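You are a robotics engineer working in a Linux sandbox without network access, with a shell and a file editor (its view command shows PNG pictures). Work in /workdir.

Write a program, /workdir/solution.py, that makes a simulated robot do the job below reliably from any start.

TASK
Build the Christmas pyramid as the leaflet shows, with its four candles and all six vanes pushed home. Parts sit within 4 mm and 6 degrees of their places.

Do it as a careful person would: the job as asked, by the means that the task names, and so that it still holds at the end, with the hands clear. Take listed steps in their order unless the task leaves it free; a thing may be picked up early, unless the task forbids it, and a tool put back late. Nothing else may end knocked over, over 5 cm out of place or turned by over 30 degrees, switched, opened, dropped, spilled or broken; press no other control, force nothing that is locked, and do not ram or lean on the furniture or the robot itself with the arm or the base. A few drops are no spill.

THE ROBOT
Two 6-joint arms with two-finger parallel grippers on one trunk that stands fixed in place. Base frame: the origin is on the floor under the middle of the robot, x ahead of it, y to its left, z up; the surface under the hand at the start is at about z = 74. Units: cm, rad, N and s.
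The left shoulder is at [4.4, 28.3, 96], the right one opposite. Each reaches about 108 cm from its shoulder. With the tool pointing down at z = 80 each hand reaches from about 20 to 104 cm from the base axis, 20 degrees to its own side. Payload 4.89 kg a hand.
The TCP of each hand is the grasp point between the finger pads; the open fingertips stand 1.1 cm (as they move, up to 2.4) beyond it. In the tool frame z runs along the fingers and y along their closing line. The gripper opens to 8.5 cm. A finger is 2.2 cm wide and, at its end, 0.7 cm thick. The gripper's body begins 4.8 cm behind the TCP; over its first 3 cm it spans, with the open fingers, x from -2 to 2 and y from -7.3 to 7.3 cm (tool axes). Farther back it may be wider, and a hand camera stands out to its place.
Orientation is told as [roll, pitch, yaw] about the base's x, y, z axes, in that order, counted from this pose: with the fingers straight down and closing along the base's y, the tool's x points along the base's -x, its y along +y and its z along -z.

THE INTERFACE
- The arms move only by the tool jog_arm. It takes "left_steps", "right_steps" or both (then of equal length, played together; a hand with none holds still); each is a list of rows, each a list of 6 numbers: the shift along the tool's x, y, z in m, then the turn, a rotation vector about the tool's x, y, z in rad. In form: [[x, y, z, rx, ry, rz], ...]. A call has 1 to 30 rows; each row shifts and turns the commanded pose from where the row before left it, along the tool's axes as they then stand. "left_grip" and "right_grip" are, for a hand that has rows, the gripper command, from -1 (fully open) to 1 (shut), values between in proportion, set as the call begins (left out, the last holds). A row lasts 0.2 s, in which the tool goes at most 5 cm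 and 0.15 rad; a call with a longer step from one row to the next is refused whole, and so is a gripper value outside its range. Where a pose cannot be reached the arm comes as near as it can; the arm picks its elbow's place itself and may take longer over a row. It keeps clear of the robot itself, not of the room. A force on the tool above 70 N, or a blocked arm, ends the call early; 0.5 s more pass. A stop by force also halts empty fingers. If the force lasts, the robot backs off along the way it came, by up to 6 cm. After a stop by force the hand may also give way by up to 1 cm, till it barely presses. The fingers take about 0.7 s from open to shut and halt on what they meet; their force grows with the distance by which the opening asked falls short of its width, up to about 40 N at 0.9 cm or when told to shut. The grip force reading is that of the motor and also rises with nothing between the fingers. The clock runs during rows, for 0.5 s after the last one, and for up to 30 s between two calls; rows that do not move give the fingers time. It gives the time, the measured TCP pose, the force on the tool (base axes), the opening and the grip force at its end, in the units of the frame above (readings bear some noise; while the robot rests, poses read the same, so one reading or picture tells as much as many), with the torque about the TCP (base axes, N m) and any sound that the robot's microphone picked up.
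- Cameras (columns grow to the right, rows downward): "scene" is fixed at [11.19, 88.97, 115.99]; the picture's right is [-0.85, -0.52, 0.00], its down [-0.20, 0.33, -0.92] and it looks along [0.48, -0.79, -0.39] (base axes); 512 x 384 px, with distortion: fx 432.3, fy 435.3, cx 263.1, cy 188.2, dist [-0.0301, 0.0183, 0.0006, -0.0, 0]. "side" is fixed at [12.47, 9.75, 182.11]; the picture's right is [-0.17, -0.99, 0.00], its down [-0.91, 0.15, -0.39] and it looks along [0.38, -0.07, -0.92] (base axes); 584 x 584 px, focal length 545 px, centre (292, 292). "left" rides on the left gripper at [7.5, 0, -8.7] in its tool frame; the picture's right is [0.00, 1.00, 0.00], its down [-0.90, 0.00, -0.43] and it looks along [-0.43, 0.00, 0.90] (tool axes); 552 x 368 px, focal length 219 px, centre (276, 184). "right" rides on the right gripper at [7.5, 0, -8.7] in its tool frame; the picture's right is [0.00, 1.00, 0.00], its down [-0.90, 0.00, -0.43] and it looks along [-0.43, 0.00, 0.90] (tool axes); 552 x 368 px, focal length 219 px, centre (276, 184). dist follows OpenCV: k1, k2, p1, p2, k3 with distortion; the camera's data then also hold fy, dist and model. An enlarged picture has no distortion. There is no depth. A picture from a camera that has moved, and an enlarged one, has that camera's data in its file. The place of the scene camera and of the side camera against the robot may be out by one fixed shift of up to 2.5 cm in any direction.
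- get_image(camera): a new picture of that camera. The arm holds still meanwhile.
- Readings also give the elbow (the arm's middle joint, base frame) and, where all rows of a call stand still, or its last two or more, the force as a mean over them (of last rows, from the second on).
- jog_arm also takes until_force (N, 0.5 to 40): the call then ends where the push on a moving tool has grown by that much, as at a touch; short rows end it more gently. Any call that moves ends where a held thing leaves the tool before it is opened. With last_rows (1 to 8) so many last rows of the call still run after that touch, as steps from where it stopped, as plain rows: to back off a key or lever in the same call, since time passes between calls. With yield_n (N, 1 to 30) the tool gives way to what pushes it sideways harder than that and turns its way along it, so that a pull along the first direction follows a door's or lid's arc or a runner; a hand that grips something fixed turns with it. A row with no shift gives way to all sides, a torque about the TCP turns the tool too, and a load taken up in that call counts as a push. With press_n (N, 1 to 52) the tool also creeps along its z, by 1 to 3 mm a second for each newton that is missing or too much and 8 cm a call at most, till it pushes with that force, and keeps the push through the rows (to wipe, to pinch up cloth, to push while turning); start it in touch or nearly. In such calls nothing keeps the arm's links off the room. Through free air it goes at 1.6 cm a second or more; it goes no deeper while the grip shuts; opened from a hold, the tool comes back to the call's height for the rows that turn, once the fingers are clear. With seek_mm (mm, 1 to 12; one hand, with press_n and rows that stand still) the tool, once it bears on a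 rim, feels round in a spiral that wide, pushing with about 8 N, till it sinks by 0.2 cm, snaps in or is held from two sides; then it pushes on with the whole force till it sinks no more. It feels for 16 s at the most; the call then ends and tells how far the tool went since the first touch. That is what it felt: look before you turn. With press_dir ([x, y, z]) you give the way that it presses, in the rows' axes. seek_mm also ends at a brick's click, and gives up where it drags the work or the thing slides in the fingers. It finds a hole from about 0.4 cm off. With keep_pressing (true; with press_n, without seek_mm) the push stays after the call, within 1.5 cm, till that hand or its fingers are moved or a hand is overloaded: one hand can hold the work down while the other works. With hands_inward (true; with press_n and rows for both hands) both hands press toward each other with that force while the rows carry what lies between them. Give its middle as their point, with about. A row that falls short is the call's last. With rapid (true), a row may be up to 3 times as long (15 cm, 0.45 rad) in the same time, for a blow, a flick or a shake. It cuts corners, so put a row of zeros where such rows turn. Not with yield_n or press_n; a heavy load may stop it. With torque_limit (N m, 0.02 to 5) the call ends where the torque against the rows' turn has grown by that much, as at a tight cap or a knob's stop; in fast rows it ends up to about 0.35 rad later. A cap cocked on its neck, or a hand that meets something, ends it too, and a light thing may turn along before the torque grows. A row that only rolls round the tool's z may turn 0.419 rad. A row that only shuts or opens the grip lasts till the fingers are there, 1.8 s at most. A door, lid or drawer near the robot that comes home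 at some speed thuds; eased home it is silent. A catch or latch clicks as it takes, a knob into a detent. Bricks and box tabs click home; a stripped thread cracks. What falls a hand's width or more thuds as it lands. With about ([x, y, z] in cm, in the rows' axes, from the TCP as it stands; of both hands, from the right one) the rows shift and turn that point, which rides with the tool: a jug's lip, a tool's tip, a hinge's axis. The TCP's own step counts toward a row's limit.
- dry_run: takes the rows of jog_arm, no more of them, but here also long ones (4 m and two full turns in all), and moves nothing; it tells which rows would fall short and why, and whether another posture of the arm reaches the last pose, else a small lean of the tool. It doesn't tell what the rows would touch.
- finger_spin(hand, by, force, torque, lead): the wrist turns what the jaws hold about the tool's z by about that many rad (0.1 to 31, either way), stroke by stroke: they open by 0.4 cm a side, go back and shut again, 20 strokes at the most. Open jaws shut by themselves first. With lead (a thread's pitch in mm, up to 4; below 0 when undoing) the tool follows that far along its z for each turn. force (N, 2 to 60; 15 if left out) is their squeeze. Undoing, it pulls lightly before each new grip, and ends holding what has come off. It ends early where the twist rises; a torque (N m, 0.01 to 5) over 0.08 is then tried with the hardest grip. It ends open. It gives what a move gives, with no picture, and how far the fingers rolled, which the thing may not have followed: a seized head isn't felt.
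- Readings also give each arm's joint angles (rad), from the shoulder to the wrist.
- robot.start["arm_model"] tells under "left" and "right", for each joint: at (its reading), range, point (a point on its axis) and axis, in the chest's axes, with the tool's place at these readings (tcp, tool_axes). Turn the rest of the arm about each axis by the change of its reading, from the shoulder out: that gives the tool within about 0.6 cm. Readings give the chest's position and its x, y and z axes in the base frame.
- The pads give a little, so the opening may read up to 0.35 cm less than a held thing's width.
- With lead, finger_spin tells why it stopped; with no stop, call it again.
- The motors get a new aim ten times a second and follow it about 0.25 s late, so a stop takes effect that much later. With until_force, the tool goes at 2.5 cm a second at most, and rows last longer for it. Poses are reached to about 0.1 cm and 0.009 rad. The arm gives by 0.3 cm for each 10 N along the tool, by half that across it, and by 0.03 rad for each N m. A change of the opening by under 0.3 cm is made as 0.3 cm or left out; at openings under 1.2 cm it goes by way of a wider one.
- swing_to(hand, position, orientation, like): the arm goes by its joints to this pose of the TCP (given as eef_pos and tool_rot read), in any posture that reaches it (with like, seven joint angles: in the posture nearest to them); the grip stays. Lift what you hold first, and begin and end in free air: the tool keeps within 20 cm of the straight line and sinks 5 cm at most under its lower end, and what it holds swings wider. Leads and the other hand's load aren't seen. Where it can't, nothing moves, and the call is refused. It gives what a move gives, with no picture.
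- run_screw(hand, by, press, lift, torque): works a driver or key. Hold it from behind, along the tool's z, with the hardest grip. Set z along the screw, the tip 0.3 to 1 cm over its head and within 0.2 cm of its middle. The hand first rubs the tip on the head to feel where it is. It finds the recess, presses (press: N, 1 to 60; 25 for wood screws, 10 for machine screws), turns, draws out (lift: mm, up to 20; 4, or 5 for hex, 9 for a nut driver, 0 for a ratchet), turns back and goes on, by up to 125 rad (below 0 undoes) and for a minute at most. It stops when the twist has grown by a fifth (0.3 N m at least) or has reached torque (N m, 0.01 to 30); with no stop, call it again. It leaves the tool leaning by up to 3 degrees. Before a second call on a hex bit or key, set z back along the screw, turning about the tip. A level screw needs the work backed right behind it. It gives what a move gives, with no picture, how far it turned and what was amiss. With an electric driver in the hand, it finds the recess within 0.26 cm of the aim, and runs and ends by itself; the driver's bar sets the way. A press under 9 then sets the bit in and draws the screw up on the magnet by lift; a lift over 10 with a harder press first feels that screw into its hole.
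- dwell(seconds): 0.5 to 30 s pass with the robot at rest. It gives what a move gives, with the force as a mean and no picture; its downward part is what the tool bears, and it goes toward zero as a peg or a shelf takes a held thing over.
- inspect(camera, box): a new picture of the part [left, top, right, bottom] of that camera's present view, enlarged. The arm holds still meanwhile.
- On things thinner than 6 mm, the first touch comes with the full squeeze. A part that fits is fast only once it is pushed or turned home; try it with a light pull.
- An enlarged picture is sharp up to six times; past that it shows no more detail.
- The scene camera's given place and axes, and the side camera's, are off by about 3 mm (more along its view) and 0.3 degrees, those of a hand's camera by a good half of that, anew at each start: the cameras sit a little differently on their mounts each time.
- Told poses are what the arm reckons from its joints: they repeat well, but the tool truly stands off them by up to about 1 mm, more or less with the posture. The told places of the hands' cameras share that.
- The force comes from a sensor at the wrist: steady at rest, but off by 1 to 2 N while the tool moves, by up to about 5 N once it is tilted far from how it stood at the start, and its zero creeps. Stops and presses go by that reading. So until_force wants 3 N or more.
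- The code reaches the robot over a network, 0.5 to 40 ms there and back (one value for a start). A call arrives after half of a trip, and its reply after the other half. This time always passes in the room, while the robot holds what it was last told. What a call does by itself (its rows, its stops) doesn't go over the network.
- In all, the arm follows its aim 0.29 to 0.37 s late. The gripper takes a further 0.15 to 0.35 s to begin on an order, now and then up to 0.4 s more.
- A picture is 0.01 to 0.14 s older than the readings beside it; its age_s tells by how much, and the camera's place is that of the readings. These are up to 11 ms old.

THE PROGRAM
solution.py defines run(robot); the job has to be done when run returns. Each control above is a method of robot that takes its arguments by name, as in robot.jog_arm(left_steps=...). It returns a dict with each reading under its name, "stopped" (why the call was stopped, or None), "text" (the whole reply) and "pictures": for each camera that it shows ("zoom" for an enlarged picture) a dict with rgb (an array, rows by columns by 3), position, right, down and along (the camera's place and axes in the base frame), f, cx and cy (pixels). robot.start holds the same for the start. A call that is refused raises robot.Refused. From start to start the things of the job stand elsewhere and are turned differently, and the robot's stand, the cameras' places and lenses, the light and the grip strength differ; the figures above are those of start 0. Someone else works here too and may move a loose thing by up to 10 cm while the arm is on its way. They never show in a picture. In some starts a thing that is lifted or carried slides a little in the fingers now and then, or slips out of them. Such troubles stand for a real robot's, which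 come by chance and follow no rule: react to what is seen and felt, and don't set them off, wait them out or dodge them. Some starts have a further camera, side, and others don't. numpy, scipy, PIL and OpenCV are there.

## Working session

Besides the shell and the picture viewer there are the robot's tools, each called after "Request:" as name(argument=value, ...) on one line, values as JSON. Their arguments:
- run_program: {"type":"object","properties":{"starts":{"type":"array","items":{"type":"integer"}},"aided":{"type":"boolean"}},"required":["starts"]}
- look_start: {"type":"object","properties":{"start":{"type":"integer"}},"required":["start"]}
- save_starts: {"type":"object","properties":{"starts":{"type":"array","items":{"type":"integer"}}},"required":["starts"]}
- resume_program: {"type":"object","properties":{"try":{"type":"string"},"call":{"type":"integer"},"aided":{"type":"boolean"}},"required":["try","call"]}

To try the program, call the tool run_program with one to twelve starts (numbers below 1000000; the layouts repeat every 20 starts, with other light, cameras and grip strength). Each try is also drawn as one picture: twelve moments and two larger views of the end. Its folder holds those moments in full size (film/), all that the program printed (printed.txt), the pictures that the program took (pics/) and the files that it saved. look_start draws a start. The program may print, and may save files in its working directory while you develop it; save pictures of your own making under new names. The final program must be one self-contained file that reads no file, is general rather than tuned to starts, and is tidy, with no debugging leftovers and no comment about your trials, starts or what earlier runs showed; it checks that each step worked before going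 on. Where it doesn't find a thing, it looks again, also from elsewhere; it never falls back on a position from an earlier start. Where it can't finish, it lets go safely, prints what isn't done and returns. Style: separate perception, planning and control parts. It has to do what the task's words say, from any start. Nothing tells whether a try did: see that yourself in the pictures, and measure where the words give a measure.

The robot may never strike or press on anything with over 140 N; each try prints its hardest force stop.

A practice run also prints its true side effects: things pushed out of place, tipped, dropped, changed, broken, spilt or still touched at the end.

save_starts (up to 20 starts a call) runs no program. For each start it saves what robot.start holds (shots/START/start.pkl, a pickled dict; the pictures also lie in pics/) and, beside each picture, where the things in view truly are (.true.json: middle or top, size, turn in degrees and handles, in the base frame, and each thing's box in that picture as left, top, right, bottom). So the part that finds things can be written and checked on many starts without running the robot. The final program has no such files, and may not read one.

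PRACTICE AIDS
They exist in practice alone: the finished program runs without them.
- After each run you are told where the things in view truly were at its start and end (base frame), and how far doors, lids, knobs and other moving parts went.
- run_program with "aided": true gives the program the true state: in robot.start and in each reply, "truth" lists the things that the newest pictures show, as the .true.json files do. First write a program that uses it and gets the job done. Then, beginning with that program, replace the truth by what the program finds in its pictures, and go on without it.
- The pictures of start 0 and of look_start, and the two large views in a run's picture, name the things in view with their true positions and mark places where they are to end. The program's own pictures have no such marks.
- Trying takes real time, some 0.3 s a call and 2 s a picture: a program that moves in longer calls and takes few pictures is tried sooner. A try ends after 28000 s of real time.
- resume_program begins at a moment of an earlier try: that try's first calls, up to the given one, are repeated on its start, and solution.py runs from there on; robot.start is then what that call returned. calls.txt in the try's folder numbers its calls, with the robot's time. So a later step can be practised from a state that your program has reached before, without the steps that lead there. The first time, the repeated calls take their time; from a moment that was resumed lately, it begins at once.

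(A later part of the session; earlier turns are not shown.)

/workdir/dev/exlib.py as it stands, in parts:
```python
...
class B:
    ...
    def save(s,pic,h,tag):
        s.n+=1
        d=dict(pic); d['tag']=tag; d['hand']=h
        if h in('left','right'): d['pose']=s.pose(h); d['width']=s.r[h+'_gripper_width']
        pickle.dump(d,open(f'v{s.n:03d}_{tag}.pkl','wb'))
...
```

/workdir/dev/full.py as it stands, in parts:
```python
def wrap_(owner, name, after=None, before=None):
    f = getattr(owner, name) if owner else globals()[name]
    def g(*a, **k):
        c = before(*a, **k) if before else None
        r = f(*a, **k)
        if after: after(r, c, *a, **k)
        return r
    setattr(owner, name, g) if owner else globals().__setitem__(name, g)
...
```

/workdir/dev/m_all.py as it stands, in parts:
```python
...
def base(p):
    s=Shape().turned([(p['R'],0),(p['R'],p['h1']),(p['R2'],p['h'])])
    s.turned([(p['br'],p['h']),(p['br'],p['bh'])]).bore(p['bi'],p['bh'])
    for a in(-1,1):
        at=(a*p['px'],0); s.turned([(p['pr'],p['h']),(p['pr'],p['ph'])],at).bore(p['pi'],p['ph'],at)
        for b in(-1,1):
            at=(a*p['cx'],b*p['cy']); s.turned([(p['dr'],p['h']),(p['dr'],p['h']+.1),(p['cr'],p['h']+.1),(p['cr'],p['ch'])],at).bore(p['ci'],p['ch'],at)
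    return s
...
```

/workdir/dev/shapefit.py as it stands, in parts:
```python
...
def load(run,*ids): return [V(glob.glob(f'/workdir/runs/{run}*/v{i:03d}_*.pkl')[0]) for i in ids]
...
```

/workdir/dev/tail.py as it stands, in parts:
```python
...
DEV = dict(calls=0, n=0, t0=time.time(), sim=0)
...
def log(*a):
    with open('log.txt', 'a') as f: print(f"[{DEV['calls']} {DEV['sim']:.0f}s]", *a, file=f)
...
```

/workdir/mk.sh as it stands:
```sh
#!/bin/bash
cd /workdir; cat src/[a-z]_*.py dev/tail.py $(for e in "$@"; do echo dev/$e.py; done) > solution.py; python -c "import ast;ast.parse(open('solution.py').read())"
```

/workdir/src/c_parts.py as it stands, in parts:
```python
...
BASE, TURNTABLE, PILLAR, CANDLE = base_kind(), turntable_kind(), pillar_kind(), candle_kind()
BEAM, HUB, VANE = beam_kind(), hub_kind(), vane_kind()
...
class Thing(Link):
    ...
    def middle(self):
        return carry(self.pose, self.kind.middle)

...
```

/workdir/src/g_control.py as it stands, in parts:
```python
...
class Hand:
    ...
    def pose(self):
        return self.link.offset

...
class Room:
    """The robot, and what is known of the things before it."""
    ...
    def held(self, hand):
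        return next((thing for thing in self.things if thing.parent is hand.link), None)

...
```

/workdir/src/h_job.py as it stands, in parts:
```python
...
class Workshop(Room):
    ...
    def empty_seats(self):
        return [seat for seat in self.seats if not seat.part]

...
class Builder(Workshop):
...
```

```bash
cd /workdir; cat > dev/drops.py <<'EOF'
# practice only: lets go of some parts on the way, to try the recovery
_dp = Room.play; _tu = Builder.take_up
def _dtu(b, hand, part, *a):
    _tu(b, hand, part, *a)
    r = DEV.setdefault('rng', np.random.default_rng(int(b.base.middle[0] * 10)))
    seen = DEV.setdefault('dropped', collections.Counter())
    if seen[part.kind] < DROPS.get(part.kind, 0) and DEV.get('laststage') != len(b.empty_seats()):
        seen[part.kind] += 1; DEV['laststage'] = len(b.empty_seats()); DEV['dropat'] = r.choice([.05, .15, .25, .4])
Builder.take_up = _dtu
def _ddp(self, paths, *a, **k):
    (h, p), *_ = paths.items()
    if DEV.get('dropat') and self.held(h) and len(p) > 6 and not k:
        n = max(2, int(len(p) * DEV.pop('dropat'))); part = self.held(h)
        _dp(self, {h: p[:n]}); log('DROP', part.kind.name, part.middle.round(1))
        _dp(self, {h: [h.aim]}, {h: h.width + 1.2}); _dp(self, {h: [h.aim]}, {h: 0}); return 'dropped'
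    return _dp(self, paths, *a, **k)
Room.play = _ddp
def _tr(r, c, b, control, **a):
    for t in (r.get('truth') or {}).get('things', []) if isinstance(r.get('truth'), dict) else r.get('truth') or []:
        DEV.setdefault('truth', {})[t['name'], tuple(np.round(t['centre']))] = (DEV['calls'], t)
wrap_(Room, 'call', _tr)
def _tl(r, c, b, views):
    new = [t for n, t in DEV.get('truth', {}).values() if n > DEV['calls'] - 14]
    known = np.array([t.middle for t in b.things])
    log('truth unmatched', [(t['name'], t['centre'], t.get('size')) for t in new if np.linalg.norm(known - t['centre'], axis=1).min() > .8 and any(k in t['name'] for k in ('turnt', 'pillar', 'candle', 'beam', 'rotor'))])
    log('lying', [(t.kind.name, t.middle.round(1).tolist(), t.pose[:3, 0 if t.kind is VANE else 2].round(2).tolist()) for t in b.things if t.parent is None and t.kind in DEV.get('dropped', ()) and (t.pose[2, 2] < .9 or t.kind is HUB)])
wrap_(Workshop, 'recognise', _tl)
DROPS = {PILLAR: 1, CANDLE: 2, HUB: 1, VANE: 2, BEAM: 1}
EOF
./mk.sh full drops; python -c "
import json;d=json.load(open([f for f in __import__('glob').glob('/workdir/shots/0/pics/*.true.json')][0]));print(d.keys(), d['things'][0])"
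```

```text
dict_keys(['time_s', 'things']) {'name': 'pyramid base', 'centre': [47.8, -2.6, 75.7], 'size': [23.2, 23.2, 3.4], 'yaw': -86.0, 'tilt': 0, 'foot_top_z': [74.0, 77.4], 'box': [272, 272, 384, 378]}
```

Request:
run_program(starts=[9,10], aided=true)

```text
start 9: the program ran to its end; ended at 1638 s after 850 calls; force stops 0; side effects: none; picture: runs/027_start9/film.png
truly, at the start (base frame, cm): pyramid base middle [48.2, 5.0, 75.7], turned -2.0 degrees; pyramid turntable middle [64.0, 33.0, 82.4], turned -172.0 degrees; turned pillar middle [47.3, 29.8, 81.3], turned -177.0 degrees; turned pillar middle [47.7, 23.3, 81.3], turned -177.0 degrees; thin candle middle [33.7, 41.1, 78.3], turned -177.0 degrees; thin candle middle [34.0, 34.9, 78.3], turned -177.0 degrees; thin candle middle [34.4, 28.7, 78.3], turned -177.0 degrees; thin candle middle [34.7, 22.5, 78.3], turned -177.0 degrees; cross beam middle [26.2, 32.8, 74.6], turned -99.0 degrees; rotor hub middle [25.6, 10.2, 76.7], turned 122.0 degrees; rotor vane middle [41.1, -21.6, 78.0], turned 105.0 degrees; rotor vane middle [48.0, -19.7, 78.0], turned 105.0 degrees; rotor vane middle [55.0, -17.8, 78.0], turned 105.0 degrees; rotor vane middle [44.2, -33.1, 78.0], turned -75.0 degrees; rotor vane middle [51.2, -31.3, 78.0], turned -75.0 degrees; rotor vane middle [58.1, -29.4, 78.0], turned -75.0 degrees
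truly, at the end (base frame, cm): pyramid base middle [48.1, 4.9, 75.7], turned -6.0 degrees; pyramid turntable middle [48.1, 4.9, 84.2], turned 157.0 degrees; turned pillar middle [40.7, 5.6, 82.5], turned 143.0 degrees; turned pillar middle [55.6, 4.1, 82.5], turned -124.0 degrees; thin candle middle [54.8, 11.0, 79.5], turned -111.0 degrees; thin candle middle [53.4, -2.5, 79.5], turned 157.0 degrees; thin candle middle [42.9, 12.2, 79.5], turned -132.0 degrees; thin candle middle [41.5, -1.3, 79.5], turned 147.0 degrees; cross beam middle [48.1, 4.9, 88.1], turned -6.0 degrees; rotor hub middle [48.1, 4.9, 92.9], turned 131.0 degrees; rotor vane middle [43.9, 9.9, 93.7], turned 130.0 degrees; rotor vane middle [52.4, -0.1, 93.7], turned -49.0 degrees; rotor vane middle [50.4, 11.1, 93.7], turned 70.0 degrees; rotor vane middle [45.8, -1.3, 93.7], turned -111.0 degrees; rotor vane middle [41.7, 3.7, 93.8], turned -170.0 degrees; rotor vane middle [54.6, 6.3, 93.6], turned 13.0 degrees
Setback: the turntable is not where it was.
Setback: the pillar slipped out of the fingers.
Setback: there is no pillar that a hand can get at.
Setback: there is no pillar that a hand can get at.
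Setback: the candle slipped out of the fingers.
Setback: the left hand was held up on its way.
Setback: the candle slipped out of the fingers.
Setback: the beam slipped out of the fingers.
Setback: the hub slipped out of the fingers.
Setback: the vane slipped out of the fingers.
Setback: the vane slipped out of the fingers.
Setback: the vane needs another grip.
Setback: the vane needs another grip.
The pyramid is built.

start 10: the program ran to its end; ended at 574 s after 267 calls; force stops 0; side effects: py pillar1 on the floor; picture: runs/027_start10/film.png
truly, at the start (base frame, cm): pyramid base middle [64.6, 5.5, 75.7], turned -77.0 degrees; pyramid turntable middle [79.5, 55.2, 82.1], turned -7.0 degrees; turned pillar middle [76.6, 35.6, 81.3], turned -177.0 degrees; turned pillar middle [76.9, 29.1, 81.3], turned -177.0 degrees; thin candle middle [63.1, 47.0, 78.3], turned -177.0 degrees; thin candle middle [63.3, 40.8, 78.3], turned -177.0 degrees; thin candle middle [63.6, 34.6, 78.3], turned -177.0 degrees; thin candle middle [63.9, 28.4, 78.3], turned -177.0 degrees; cross beam middle [51.5, 38.7, 74.6], turned -58.0 degrees; rotor hub middle [50.8, -17.2, 77.5], turned -122.0 degrees; rotor vane middle [60.0, -17.4, 78.0], turned 79.0 degrees; rotor vane middle [67.0, -18.8, 78.0], turned 79.0 degrees; rotor vane middle [74.1, -20.2, 78.0], turned 79.0 degrees; rotor vane middle [57.6, -29.1, 78.0], turned -101.0 degrees; rotor vane middle [64.7, -30.5, 78.0], turned -101.0 degrees; rotor vane middle [71.7, -32.0, 78.0], turned -101.0 degrees
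truly, at the end (base frame, cm): pyramid base middle [64.6, 5.5, 75.7], turned -77.0 degrees; pyramid turntable middle [64.7, 5.5, 84.2], turned -45.0 degrees; turned pillar middle [63.0, 12.8, 82.5], turned 132.0 degrees; turned pillar middle [59.8, 20.8, 1.1], turned 92.0 degrees; thin candle middle [63.1, 47.0, 78.3], turned -177.0 degrees; thin candle middle [63.3, 40.8, 78.3], turned -177.0 degrees; thin candle middle [63.6, 34.6, 78.3], turned -177.0 degrees; thin candle middle [63.9, 28.4, 78.3], turned -177.0 degrees; cross beam middle [51.5, 38.7, 74.6], turned -58.0 degrees; rotor hub middle [50.8, -17.2, 77.5], turned -122.0 degrees; rotor vane middle [60.0, -17.4, 78.0], turned 79.0 degrees; rotor vane middle [67.0, -18.8, 78.0], turned 79.0 degrees; rotor vane middle [74.1, -20.2, 78.0], turned 79.0 degrees; rotor vane middle [57.6, -29.1, 78.0], turned -101.0 degrees; rotor vane middle [64.7, -30.5, 78.0], turned -101.0 degrees; rotor vane middle [71.7, -32.0, 78.0], turned -101.0 degrees
Setback: the pillar slipped out of the fingers.
Setback: there is no pillar that a hand can get at.
Setback: there is no pillar that a hand can get at.
Setback: there is no pillar that a hand can get at.
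Setback: there is no pillar that a hand can get at.
Setback: there is no pillar that a hand can get at.
solution.py:2154: UserWarning: Gimbal lock detected. Setting third angle to zero since it is not possible to uniquely determine all angles.
  if r and a: log('CHOOSE', a, round(r[2].opening, 1), seat.kind.name, r[0].side, r[1].middle.round(1), 'grasp', P(r[2].tool), 'cpu', r2(time.process_time() - c))
Setback: the pillar needs another grip.
Setback: there is no pillar that a hand can get at.
Setback: there is no pillar that a hand can get at.
Not done: still to go in: pillar, candle, candle, candle, candle, beam, hub, vane, vane, vane, vane, vane, vane.
```

```bash
cd /workdir; sed -n '/DROP/,$p' runs/027_start10/log.txt | grep -v "stock" | cut -c1-230 | head -48; echo; grep -c . runs/027_start10/log.txt
```

```text
[66 121s] DROP pillar [73.7 25.4 86.4]
[68 124s] TROUBLE the pillar slipped out of the fingers 
[80 136s] truth unmatched [('turned pillar', [72.6, 23.6, 82.3], [2.2, 2.2, 13.5])]
[80 136s] lying [('pillar', [66.7, 21.8, 74.9], [-0.85, -0.52, 0.0])]
[80 136s] CHOOSE (0, True) 3.9 pillar left [76.7 35.6 81. ] grasp [0.  0.  9.2] [180.   0. 180.] cpu 1.89
[82 148s]   fit pillar 1 0.89 [-0.33 -0.02  0.5 ] [-0.4  0.5 -0. ]
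[84 150s]   fit pillar 2 0.79 [ 0.05 -0.06 -0.15] [0.1 0.1 0. ]
[91 165s]   fit pillar 1 0.66 [0.07 0.03 0.02] [ 0.3 -0.6  0. ]
[91 165s]   fit base 1 0.92 [-0.06 -0.   -0.1 ] [0.  0.  0.1]
[95 173s]   meas pillar sup 0.73 0.92 seat [ 0.    0.01 -0.05] [-0.1 -0.2 -0.1] part [-0.04 -0.01  0.07] [-0.1  0.  -0. ] 
[107 192s]   insert pillar OK [0. 0. 0.]  1.89(0.02,0.00):0.0 1.10(0.03,-0.02):0.1 0.68:-0.3 0.47 0.09:1.4 0.08:5.2
[111 198s]   meas pillar sup 0.75 0.9 seat [-0.01 -0.03 -0.04] [-0.1 -0.4 -0. ] part [-0.01 -0.03  0.09] [0.  0.2 2.4] SEATED
[111 198s] TROUBLE there is no pillar that a hand can get at 
[123 225s] truth unmatched []
[123 225s] lying [('pillar', [66.8, 21.9, 74.8], [-0.85, -0.52, 0.0])]
[123 225s] TROUBLE there is no pillar that a hand can get at 
[135 255s] truth unmatched []
[135 255s] lying [('pillar', [66.8, 21.9, 74.8], [-0.86, -0.52, -0.0])]
[135 255s] TROUBLE there is no pillar that a hand can get at 
[147 286s] truth unmatched []
[147 286s] lying [('pillar', [66.8, 21.9, 74.9], [-0.85, -0.52, 0.01])]
[147 286s] TROUBLE there is no pillar that a hand can get at 
[159 316s] truth unmatched []
[159 316s] lying [('pillar', [66.9, 21.9, 74.7], [-0.85, -0.52, 0.01])]
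[159 316s] TROUBLE there is no pillar that a hand can get at 
[171 344s] truth unmatched []
[171 344s] lying [('pillar', [66.7, 21.9, 74.8], [-0.85, -0.52, 0.0])]
[171 344s] CHOOSE (0, False) 3.9 pillar left [66.7 21.9 74.8] grasp [1.641 0.    7.8  ] [  0. -90.   0.] cpu 2.61
[173 363s]   fit pillar 1 0.85 [0.46 0.09 0.11] [-0.3  0.6  4.4]
[175 365s]   fit pillar 2 0.7 [-0.3  -0.1  -0.06] [0.2 0.  3.3]
[180 375s] LAY DOWN
[184 390s]   [snd] heard: thud
[185 392s]   [snd] heard: thud
[185 392s] TROUBLE the pillar needs another grip 
[197 402s] truth unmatched [('turned pillar', [49.9, 20.5, 5.4], [2.2, 2.2, 13.5]), ('turned pillar', [59.8, 20.8, 1.1], [2.2, 2.2, 13.5])]
[197 402s] lying [('pillar', [41.0, 56.5, 75.0], [-0.0, -1.0, 0.01])]
[202 425s]   closer pillar [41.  56.5 75. ] 1
[202 425s] truth unmatched [('turned pillar', [59.8, 20.8, 1.1], [2.2, 2.2, 13.5])]
[202 425s] lying []
[214 443s] truth unmatched [('turned pillar', [59.8, 20.8, 1.1], [2.2, 2.2, 13.5])]
[214 443s] lying []
[226 468s] truth unmatched [('turned pillar', [59.8, 20.8, 1.1], [2.2, 2.2, 13.5])]
[226 468s] lying []
[226 468s] TROUBLE there is no pillar that a hand can get at 
[238 496s] truth unmatched [('turned pillar', [59.8, 20.8, 1.1], [2.2, 2.2, 13.5])]
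[238 496s] lying [('pillar', [59.3, 6.7, 75.7], [0.11, -0.99, 0.0])]
[241 509s]   closer pillar [59.3  6.7 75.7] 1
[241 509s] truth unmatched [('turned pillar', [59.8, 20.8, 1.1], [2.2, 2.2, 13.5])]

87
```

View /workdir/runs/027_start10/film.png

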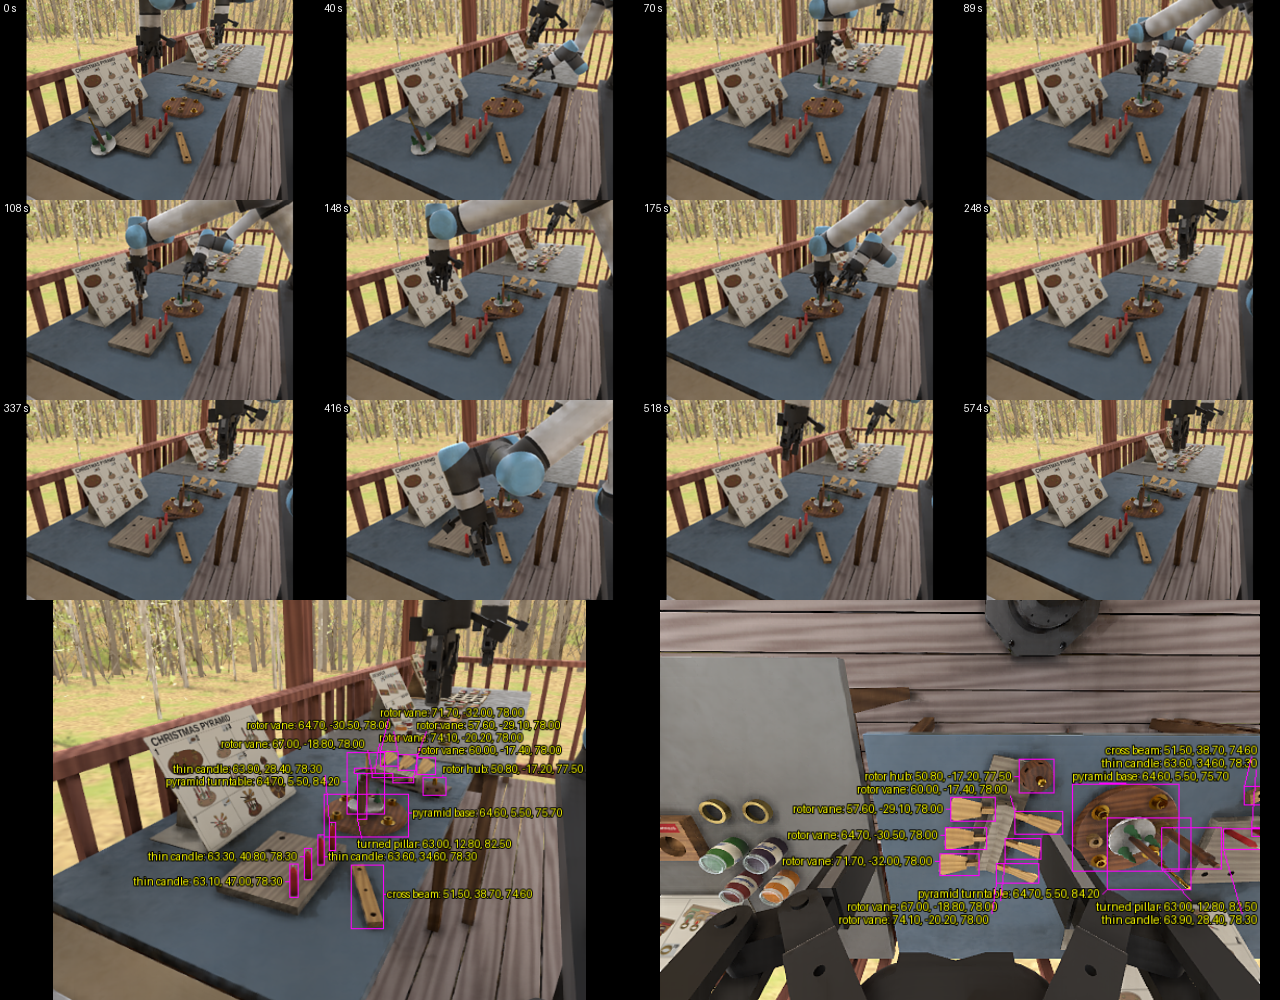

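```bash
cd /workdir; grep -v "stock\|insert.*OK\|fit base\|meas\|drawn" runs/027_start9/log.txt | cut -c1-200 | awk '/TROUBLE|DROP|LAY|stop|snd|closer|CAUGHT|short/{p=1} /lying \[\(|unmatched \[\(/{p=1} /CHOOSE/&&!/\[180.   0. 180.\]|\[180.   0.  -0.\]/{p=1} NR<6{p=1} p{print; p=0}'
```

```text
[22 17s] truth unmatched []
[22 17s] lying []
[22 17s] CHOOSE (0, True) 2.4 turntable left [63.9 33.  82.2] grasp [ 0.   0.  15.2] [180.   0. 180.] cpu 0.18
[24 41s]   fit turntable 1 0.81 [-0.01 -0.15  0.04] [-0.3 -0.2  0. ]
[26 43s]   fit turntable 2 0.38 [-0.  0.  0.] [ 0. -0. -0.]
[26 43s] TROUBLE the turntable is not where it was 
[38 53s] truth unmatched [('pyramid turntable', [55.8, 29.9, 82.4], [10.0, 9.8, 16.7])]
[81 135s] DROP pillar [45.2 16.9 87.3]
[83 137s] TROUBLE the pillar slipped out of the fingers 
[95 148s] truth unmatched [('turned pillar', [44.2, 13.6, 77.4], [2.2, 2.2, 13.5])]
[95 148s] lying [('pillar', [44.3, 13.6, 76.2], [0.26, -0.96, 0.11])]
[119 201s] TROUBLE there is no pillar that a hand can get at 
[131 242s] truth unmatched [('turned pillar', [44.2, 13.6, 77.4], [2.2, 2.2, 13.5])]
[131 242s] lying [('pillar', [44.2, 13.5, 76.5], [0.25, -0.96, 0.13])]
[131 242s] TROUBLE there is no pillar that a hand can get at 
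[143 282s] lying [('pillar', [44.1, 13.5, 76.8], [0.24, -0.95, 0.18])]
[146 292s]   closer pillar [44.1 13.5 76.8] 1
[146 292s] lying [('pillar', [44.1, 13.6, 77.3], [0.23, -0.93, 0.27])]
[146 292s] CHOOSE (0, True) 3.9 pillar left [44.1 13.6 77.3] grasp [-1.861  0.     8.874] [180.  60. 180.] cpu 5.76
[185 370s] DROP candle [37.8 15.8 88.3]
[186 371s]   [snd] heard: thud
[187 372s] TROUBLE the candle slipped out of the fingers 
[239 496s] DROP candle [35.4 26.7 82.5]
[241 498s] TROUBLE the left hand was held up on its way ('left', '[37.85 15.86 83.41] [-179.8    0.   154.6]', '->', '[41.76  -1.573 91.58 ] [-180.     0.  -107.2]')
[254 510s] truth unmatched [('thin candle', [35.4, 26.7, 79.7], [1.4, 1.4, 7.4]), ('thin candle', [35.5, 26.9, 79.7], [1.4, 1.4, 7.4])]
[286 622s] CHOOSE (0, True) 3.2 candle left [34.1 34.6 78.2] grasp [0.155 0.    6.08 ] [180. -15. 180.] cpu 0.85
[322 686s] CHOOSE (0, True) 3.2 candle left [33.7 41.1 78.3] grasp [0.155 0.    6.08 ] [180. -15. 180.] cpu 0.69
[358 750s] CHOOSE (0, True) 4.6 beam right [26.1 32.9 75. ] grasp [-0.621  0.     2.318] [180.  15. 180.] cpu 0.25
[369 772s] DROP beam [28.5 24.  88.3]
[370 774s]   [snd] heard: thud
[371 775s] TROUBLE the beam slipped out of the fingers 
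[383 786s] CHOOSE (0, True) 3.7 beam left [29.  23.9 74.7] grasp [3.621 0.    2.318] [180. -15. 180.] cpu 0.39
[433 880s] DROP hub [25.6 10.2 87.8]
[434 881s]   [snd] heard: thud
[435 882s] TROUBLE the hub slipped out of the fingers 
[447 894s] lying [('hub', [25.5, 10.2, 76.6], [0.01, 0.02, 1.0])]
[495 991s] DROP vane [ 47.2 -13.7  82.9]
[497 994s] TROUBLE the vane slipped out of the fingers 
[509 1004s] lying [('vane', [46.5, -14.3, 74.6], [-0.91, 0.41, -0.1])]
[573 1134s] DROP vane [ 38.6 -10.7  86.9]
[574 1135s]   [snd] heard: thud
[575 1136s] TROUBLE the vane slipped out of the fingers 
[587 1148s] lying [('vane', [46.5, -14.5, 74.5], [-0.9, 0.43, -0.1]), ('vane', [36.8, -11.5, 74.5], [-0.52, 0.85, -0.1])]
[709 1368s] CHOOSE (0, False) 3.3 vane right [ 36.8 -11.5  74.5] grasp [ 1.35  -0.883  1.682] [-152.3    0.     0. ] cpu 0.39
[719 1390s] LAY DOWN
[724 1401s] TROUBLE the vane needs another grip 
[736 1411s] lying [('vane', [46.5, -14.5, 74.6], [-0.9, 0.43, -0.1]), ('vane', [30.2, -9.0, 74.8], [-0.54, 0.83, -0.11])]
[736 1411s] CHOOSE (0, True) 2.1 vane left [30.2 -9.  74.8] grasp [0.729 0.    2.318] [180. -15.  -0.] cpu 0.17
[772 1482s] CHOOSE (0, False) 3.3 vane right [ 46.5 -14.5  74.6] grasp [ 1.35  -0.883  1.682] [-152.3    0.     0. ] cpu 0.19
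[782 1501s] LAY DOWN
[787 1512s] TROUBLE the vane needs another grip 
[799 1521s] lying [('vane', [34.4, -12.6, 74.7], [-0.9, 0.42, -0.09])]
```

```bash
cd /workdir; awk -F'[][ ]' '$2>=146 && $2<=286' runs/027_start9/log.txt | grep -v "truth unmatched \[\]" | sed 's/candle rack.*vane:[^ ]* *[^ ]* *[^ ]*\] *\/[0-9.]* beam/.. beam/' | cut -c1-250 | grep -v "^.*stock" | head -50; grep stock runs/027_start9/log.txt | sed -n 7,8p | sed 's/vane:\[[^]]*\][^ ]*//g' | cut -c1-500
```

```text
[146 292s]   closer pillar [44.1 13.5 76.8] 1
[146 292s] lying [('pillar', [44.1, 13.6, 77.3], [0.23, -0.93, 0.27])]
[146 292s] CHOOSE (0, True) 3.9 pillar left [44.1 13.6 77.3] grasp [-1.861  0.     8.874] [180.  60. 180.] cpu 5.76
[148 305s]   fit pillar 1 0.94 [ 0.31  0.16 -0.07] [ 1.8 -2.   0. ]
[150 307s]   fit pillar 2 0.68 [-0.1   0.11  0.01] [ 0.1 -0.5  0. ]
[157 321s]   fit pillar 1 0.58 [ 0.05 -0.02  0.06] [-0.1  0.9 -0. ]
[157 321s]   fit base 1 0.55 [ 0.17 -0.04 -0.12] [ 0.  -0.  -0.1]
[161 330s]   meas pillar sup 0.58 0.83 seat [-0.05  0.03 -0.07] [ 0.1 -0.2  0.2] part [-0.11  0.01  0.07] [0.1 0.8 0. ] 
[171 347s]   insert pillar OK [0. 0. 0.]  1.95(-0.04,-0.07):0.0 1.10(0.00,-0.03):0.2 0.71:0.3 0.45 0.10:2.8
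[175 350s]   meas pillar sup 0.75 0.93 seat [-0.01 -0.07 -0.16] [ 0.   0.1 -0. ] part [-0.    0.06  0.15] [ 1.4 -0.3 -0.2] SEATED
[175 350s] CHOOSE (0, True) 3.2 candle left [34.6 22.8 78.3] grasp [0. 0. 7.] [180.   0. 180.] cpu 0.43
[177 356s]   fit candle 1 0.98 [ 0.11 -0.29  0.17] [-2.5 -0.7  0.1]
[179 358s]   fit candle 2 0.99 [ 0.2  -0.18 -0.2 ] [-0.9 -0.9 -4.7]
[185 370s] DROP candle [37.8 15.8 88.3]
[186 371s]   [snd] heard: thud
[187 372s] TROUBLE the candle slipped out of the fingers 
[199 384s] lying []
[199 384s] CHOOSE (0, True) 3.2 candle left [37.7 15.7 77.7] grasp [0.  0.  6.1] [180.   0. 180.] cpu 0.36
[201 394s]   fit candle 1 0.99 [0.01 0.17 0.19] [-1.7 -1.4 -0. ]
[203 395s]   fit candle 2 0.91 [ 0.11 -0.1  -0.23] [ 0.2  0.3 -6.7]
[211 414s]   fit candle 1 0.97 [-0.19 -0.    0.34] [ 0.  -2.1 -0. ]
[211 414s]   fit base 1 0.82 [ 0.18 -0.03 -0.14] [-0.  0.  0.]
[220 448s]   meas candle sup 0.6 0.93 seat [ 0.02  0.07 -0.08] [-0.  -0.  -0.1] part [ 0.13 -0.   -0.34] [-0.6  2.1 -0.1] 
[225 473s]   [seek] [ 0.06  0.17 -1.14] ["left joints allow a turn about the tool's z of: [2.793, -3.142]", 'the left tool went since the first touch: [0.07, 0.18, -0.01]'] None
[225 473s]   insert candle OK [0. 0. 0.]  1.76(0.02,-0.01):0.0 1.23(0.02,-0.01)!
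[229 478s]   meas candle sup 0.66 0.91 seat [-0.04  0.11 -0.08] [ 0.  -0.1 -0.6] part [-0.02  0.05  0.07] [ 0.1  0.4 -2.3] SEATED
[229 478s] CHOOSE (0, True) 3.2 candle left [34.1 29.1 78.2] grasp [0.  0.  6.1] [180.   0. 180.] cpu 0.42
[231 482s]   fit candle 1 0.99 [ 0.38 -0.6   0.25] [-6.8 -2.9  0.1]
[233 484s]   fit candle 2 0.98 [ 0.2  -0.16 -0.09] [-1.1 -1.3 -4.2]
[239 496s] DROP candle [35.4 26.7 82.5]
[241 498s] TROUBLE the left hand was held up on its way ('left', '[37.85 15.86 83.41] [-179.8    0.   154.6]', '->', '[41.76  -1.573 91.58 ] [-180.     0.  -107.2]')
[242 499s]   [stop] stopped in row 4 (left hand): the held thing left the tool; the commanded pose is now the measured one
[254 510s] truth unmatched [('thin candle', [35.4, 26.7, 79.7], [1.4, 1.4, 7.4]), ('thin candle', [35.5, 26.9, 79.7], [1.4, 1.4, 7.4])]
[254 510s] lying []
[254 510s] CHOOSE (0, True) 3.2 candle left [35.5 26.1 77.7] grasp [0.  0.  6.1] [180.   0. 180.] cpu 0.31
[256 519s]   fit candle 1 0.84 [-0.29  0.61  0.02] [-0.9 -0.5  0.1]
[258 521s]   fit candle 2 0.82 [ 0.18 -0.19  0.1 ] [-1.1 -1.  -4.1]
[265 534s]   fit candle 1 0.72 [0.19 0.01 1.55] [  0.7 -14.6   0. ]
[265 534s]   fit base 1 0.78 [ 0.17  0.04 -0.09] [0. 0. 0.]
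[273 571s]   meas candle sup 0.71 0.83 seat [-0.01 -0.1  -0.1 ] [-0.  -0.3  0.4] part [-0.08  0.01  0.31] [0.2 1.2 0. ] 
[281 600s]   [seek] [ 0.15  0.13 -0.26] ["left joints allow a turn about the tool's z of: [4.014, -1.92]", 'the left tool went since the first touch: [0.15, 0.16, -0.26]'] None
[282 617s]   [seek] [-0.19 -0.16 -0.38] ["left joints allow a turn about the tool's z of: [4.014, -2.094]", 'the left tool went since the first touch: [-0.17, -0.18, -0.38]'] None
[282 617s]   insert candle OK [0. 0. 0.]  1.85(0.04,0.02):0.0 0.97(0.02,-0.00):-0.2 0.77:6.9
[286 622s]   meas candle sup 0.76 0.97 seat [ 0.14  0.1  -0.05] [-0.  -0.3 -2.9] part [-0.04 -0.01  0.2 ] [-0.2  0.5 -0.1] SEATED
[286 622s] CHOOSE (0, True) 3.2 candle left [34.1 34.6 78.2] grasp [0.155 0.    6.08 ] [180. -15. 180.] cpu 0.85
[199 384s] stock 8 complete base:[48.   5.  75.7]/0.79 candle rack:[40.7 32.5 75. ]/0.97 vane rack:[ 45.1 -26.7  75.8]/0.76 leaflet:[72.8  3.  87. ]/0.74       beam:[26.  32.8 75. ]/0.97 candle:[33.7 41.  78.3]/0.96 candle:[34.1 34.5 78.2]/0.96 candle:[34.1 29.1 78.2]/0.88 hub:[25.4 10.2 76.6]/0.93 candle:[37.7 15.7 77.7]/0.88
[254 510s] stock 8 complete base:[48.1  5.1 75.7]/0.74 candle rack:[40.8 32.5 75. ]/0.98 vane rack:[ 45.1 -26.7  75.8]/0.79 leaflet:[72.8  3.  87. ]/0.72       beam:[26.1 32.9 75. ]/0.97 candle:[33.7 41.1 78.3]/0.91 candle:[34.1 34.6 78.2]/0.96 hub:[25.4 10.2 76.5]/0.9 candle:[35.5 26.1 77.7]/0.95
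```

```bash
cd /workdir; python - <<'EOF'
from PIL import Image
import glob
d='/workdir/runs/027_start9/'
fs=[d+'o0258_fit_candle.jpg',d+'o0273_meas_candle.jpg']
ims=[Image.open(f) for f in fs]
M=Image.new('RGB',(1104,736))
for k,i in enumerate(ims): M.paste(i,(0,368*k))
M.save('/workdir/tmp/a.png')
EOF
```

```text
(no output)
```

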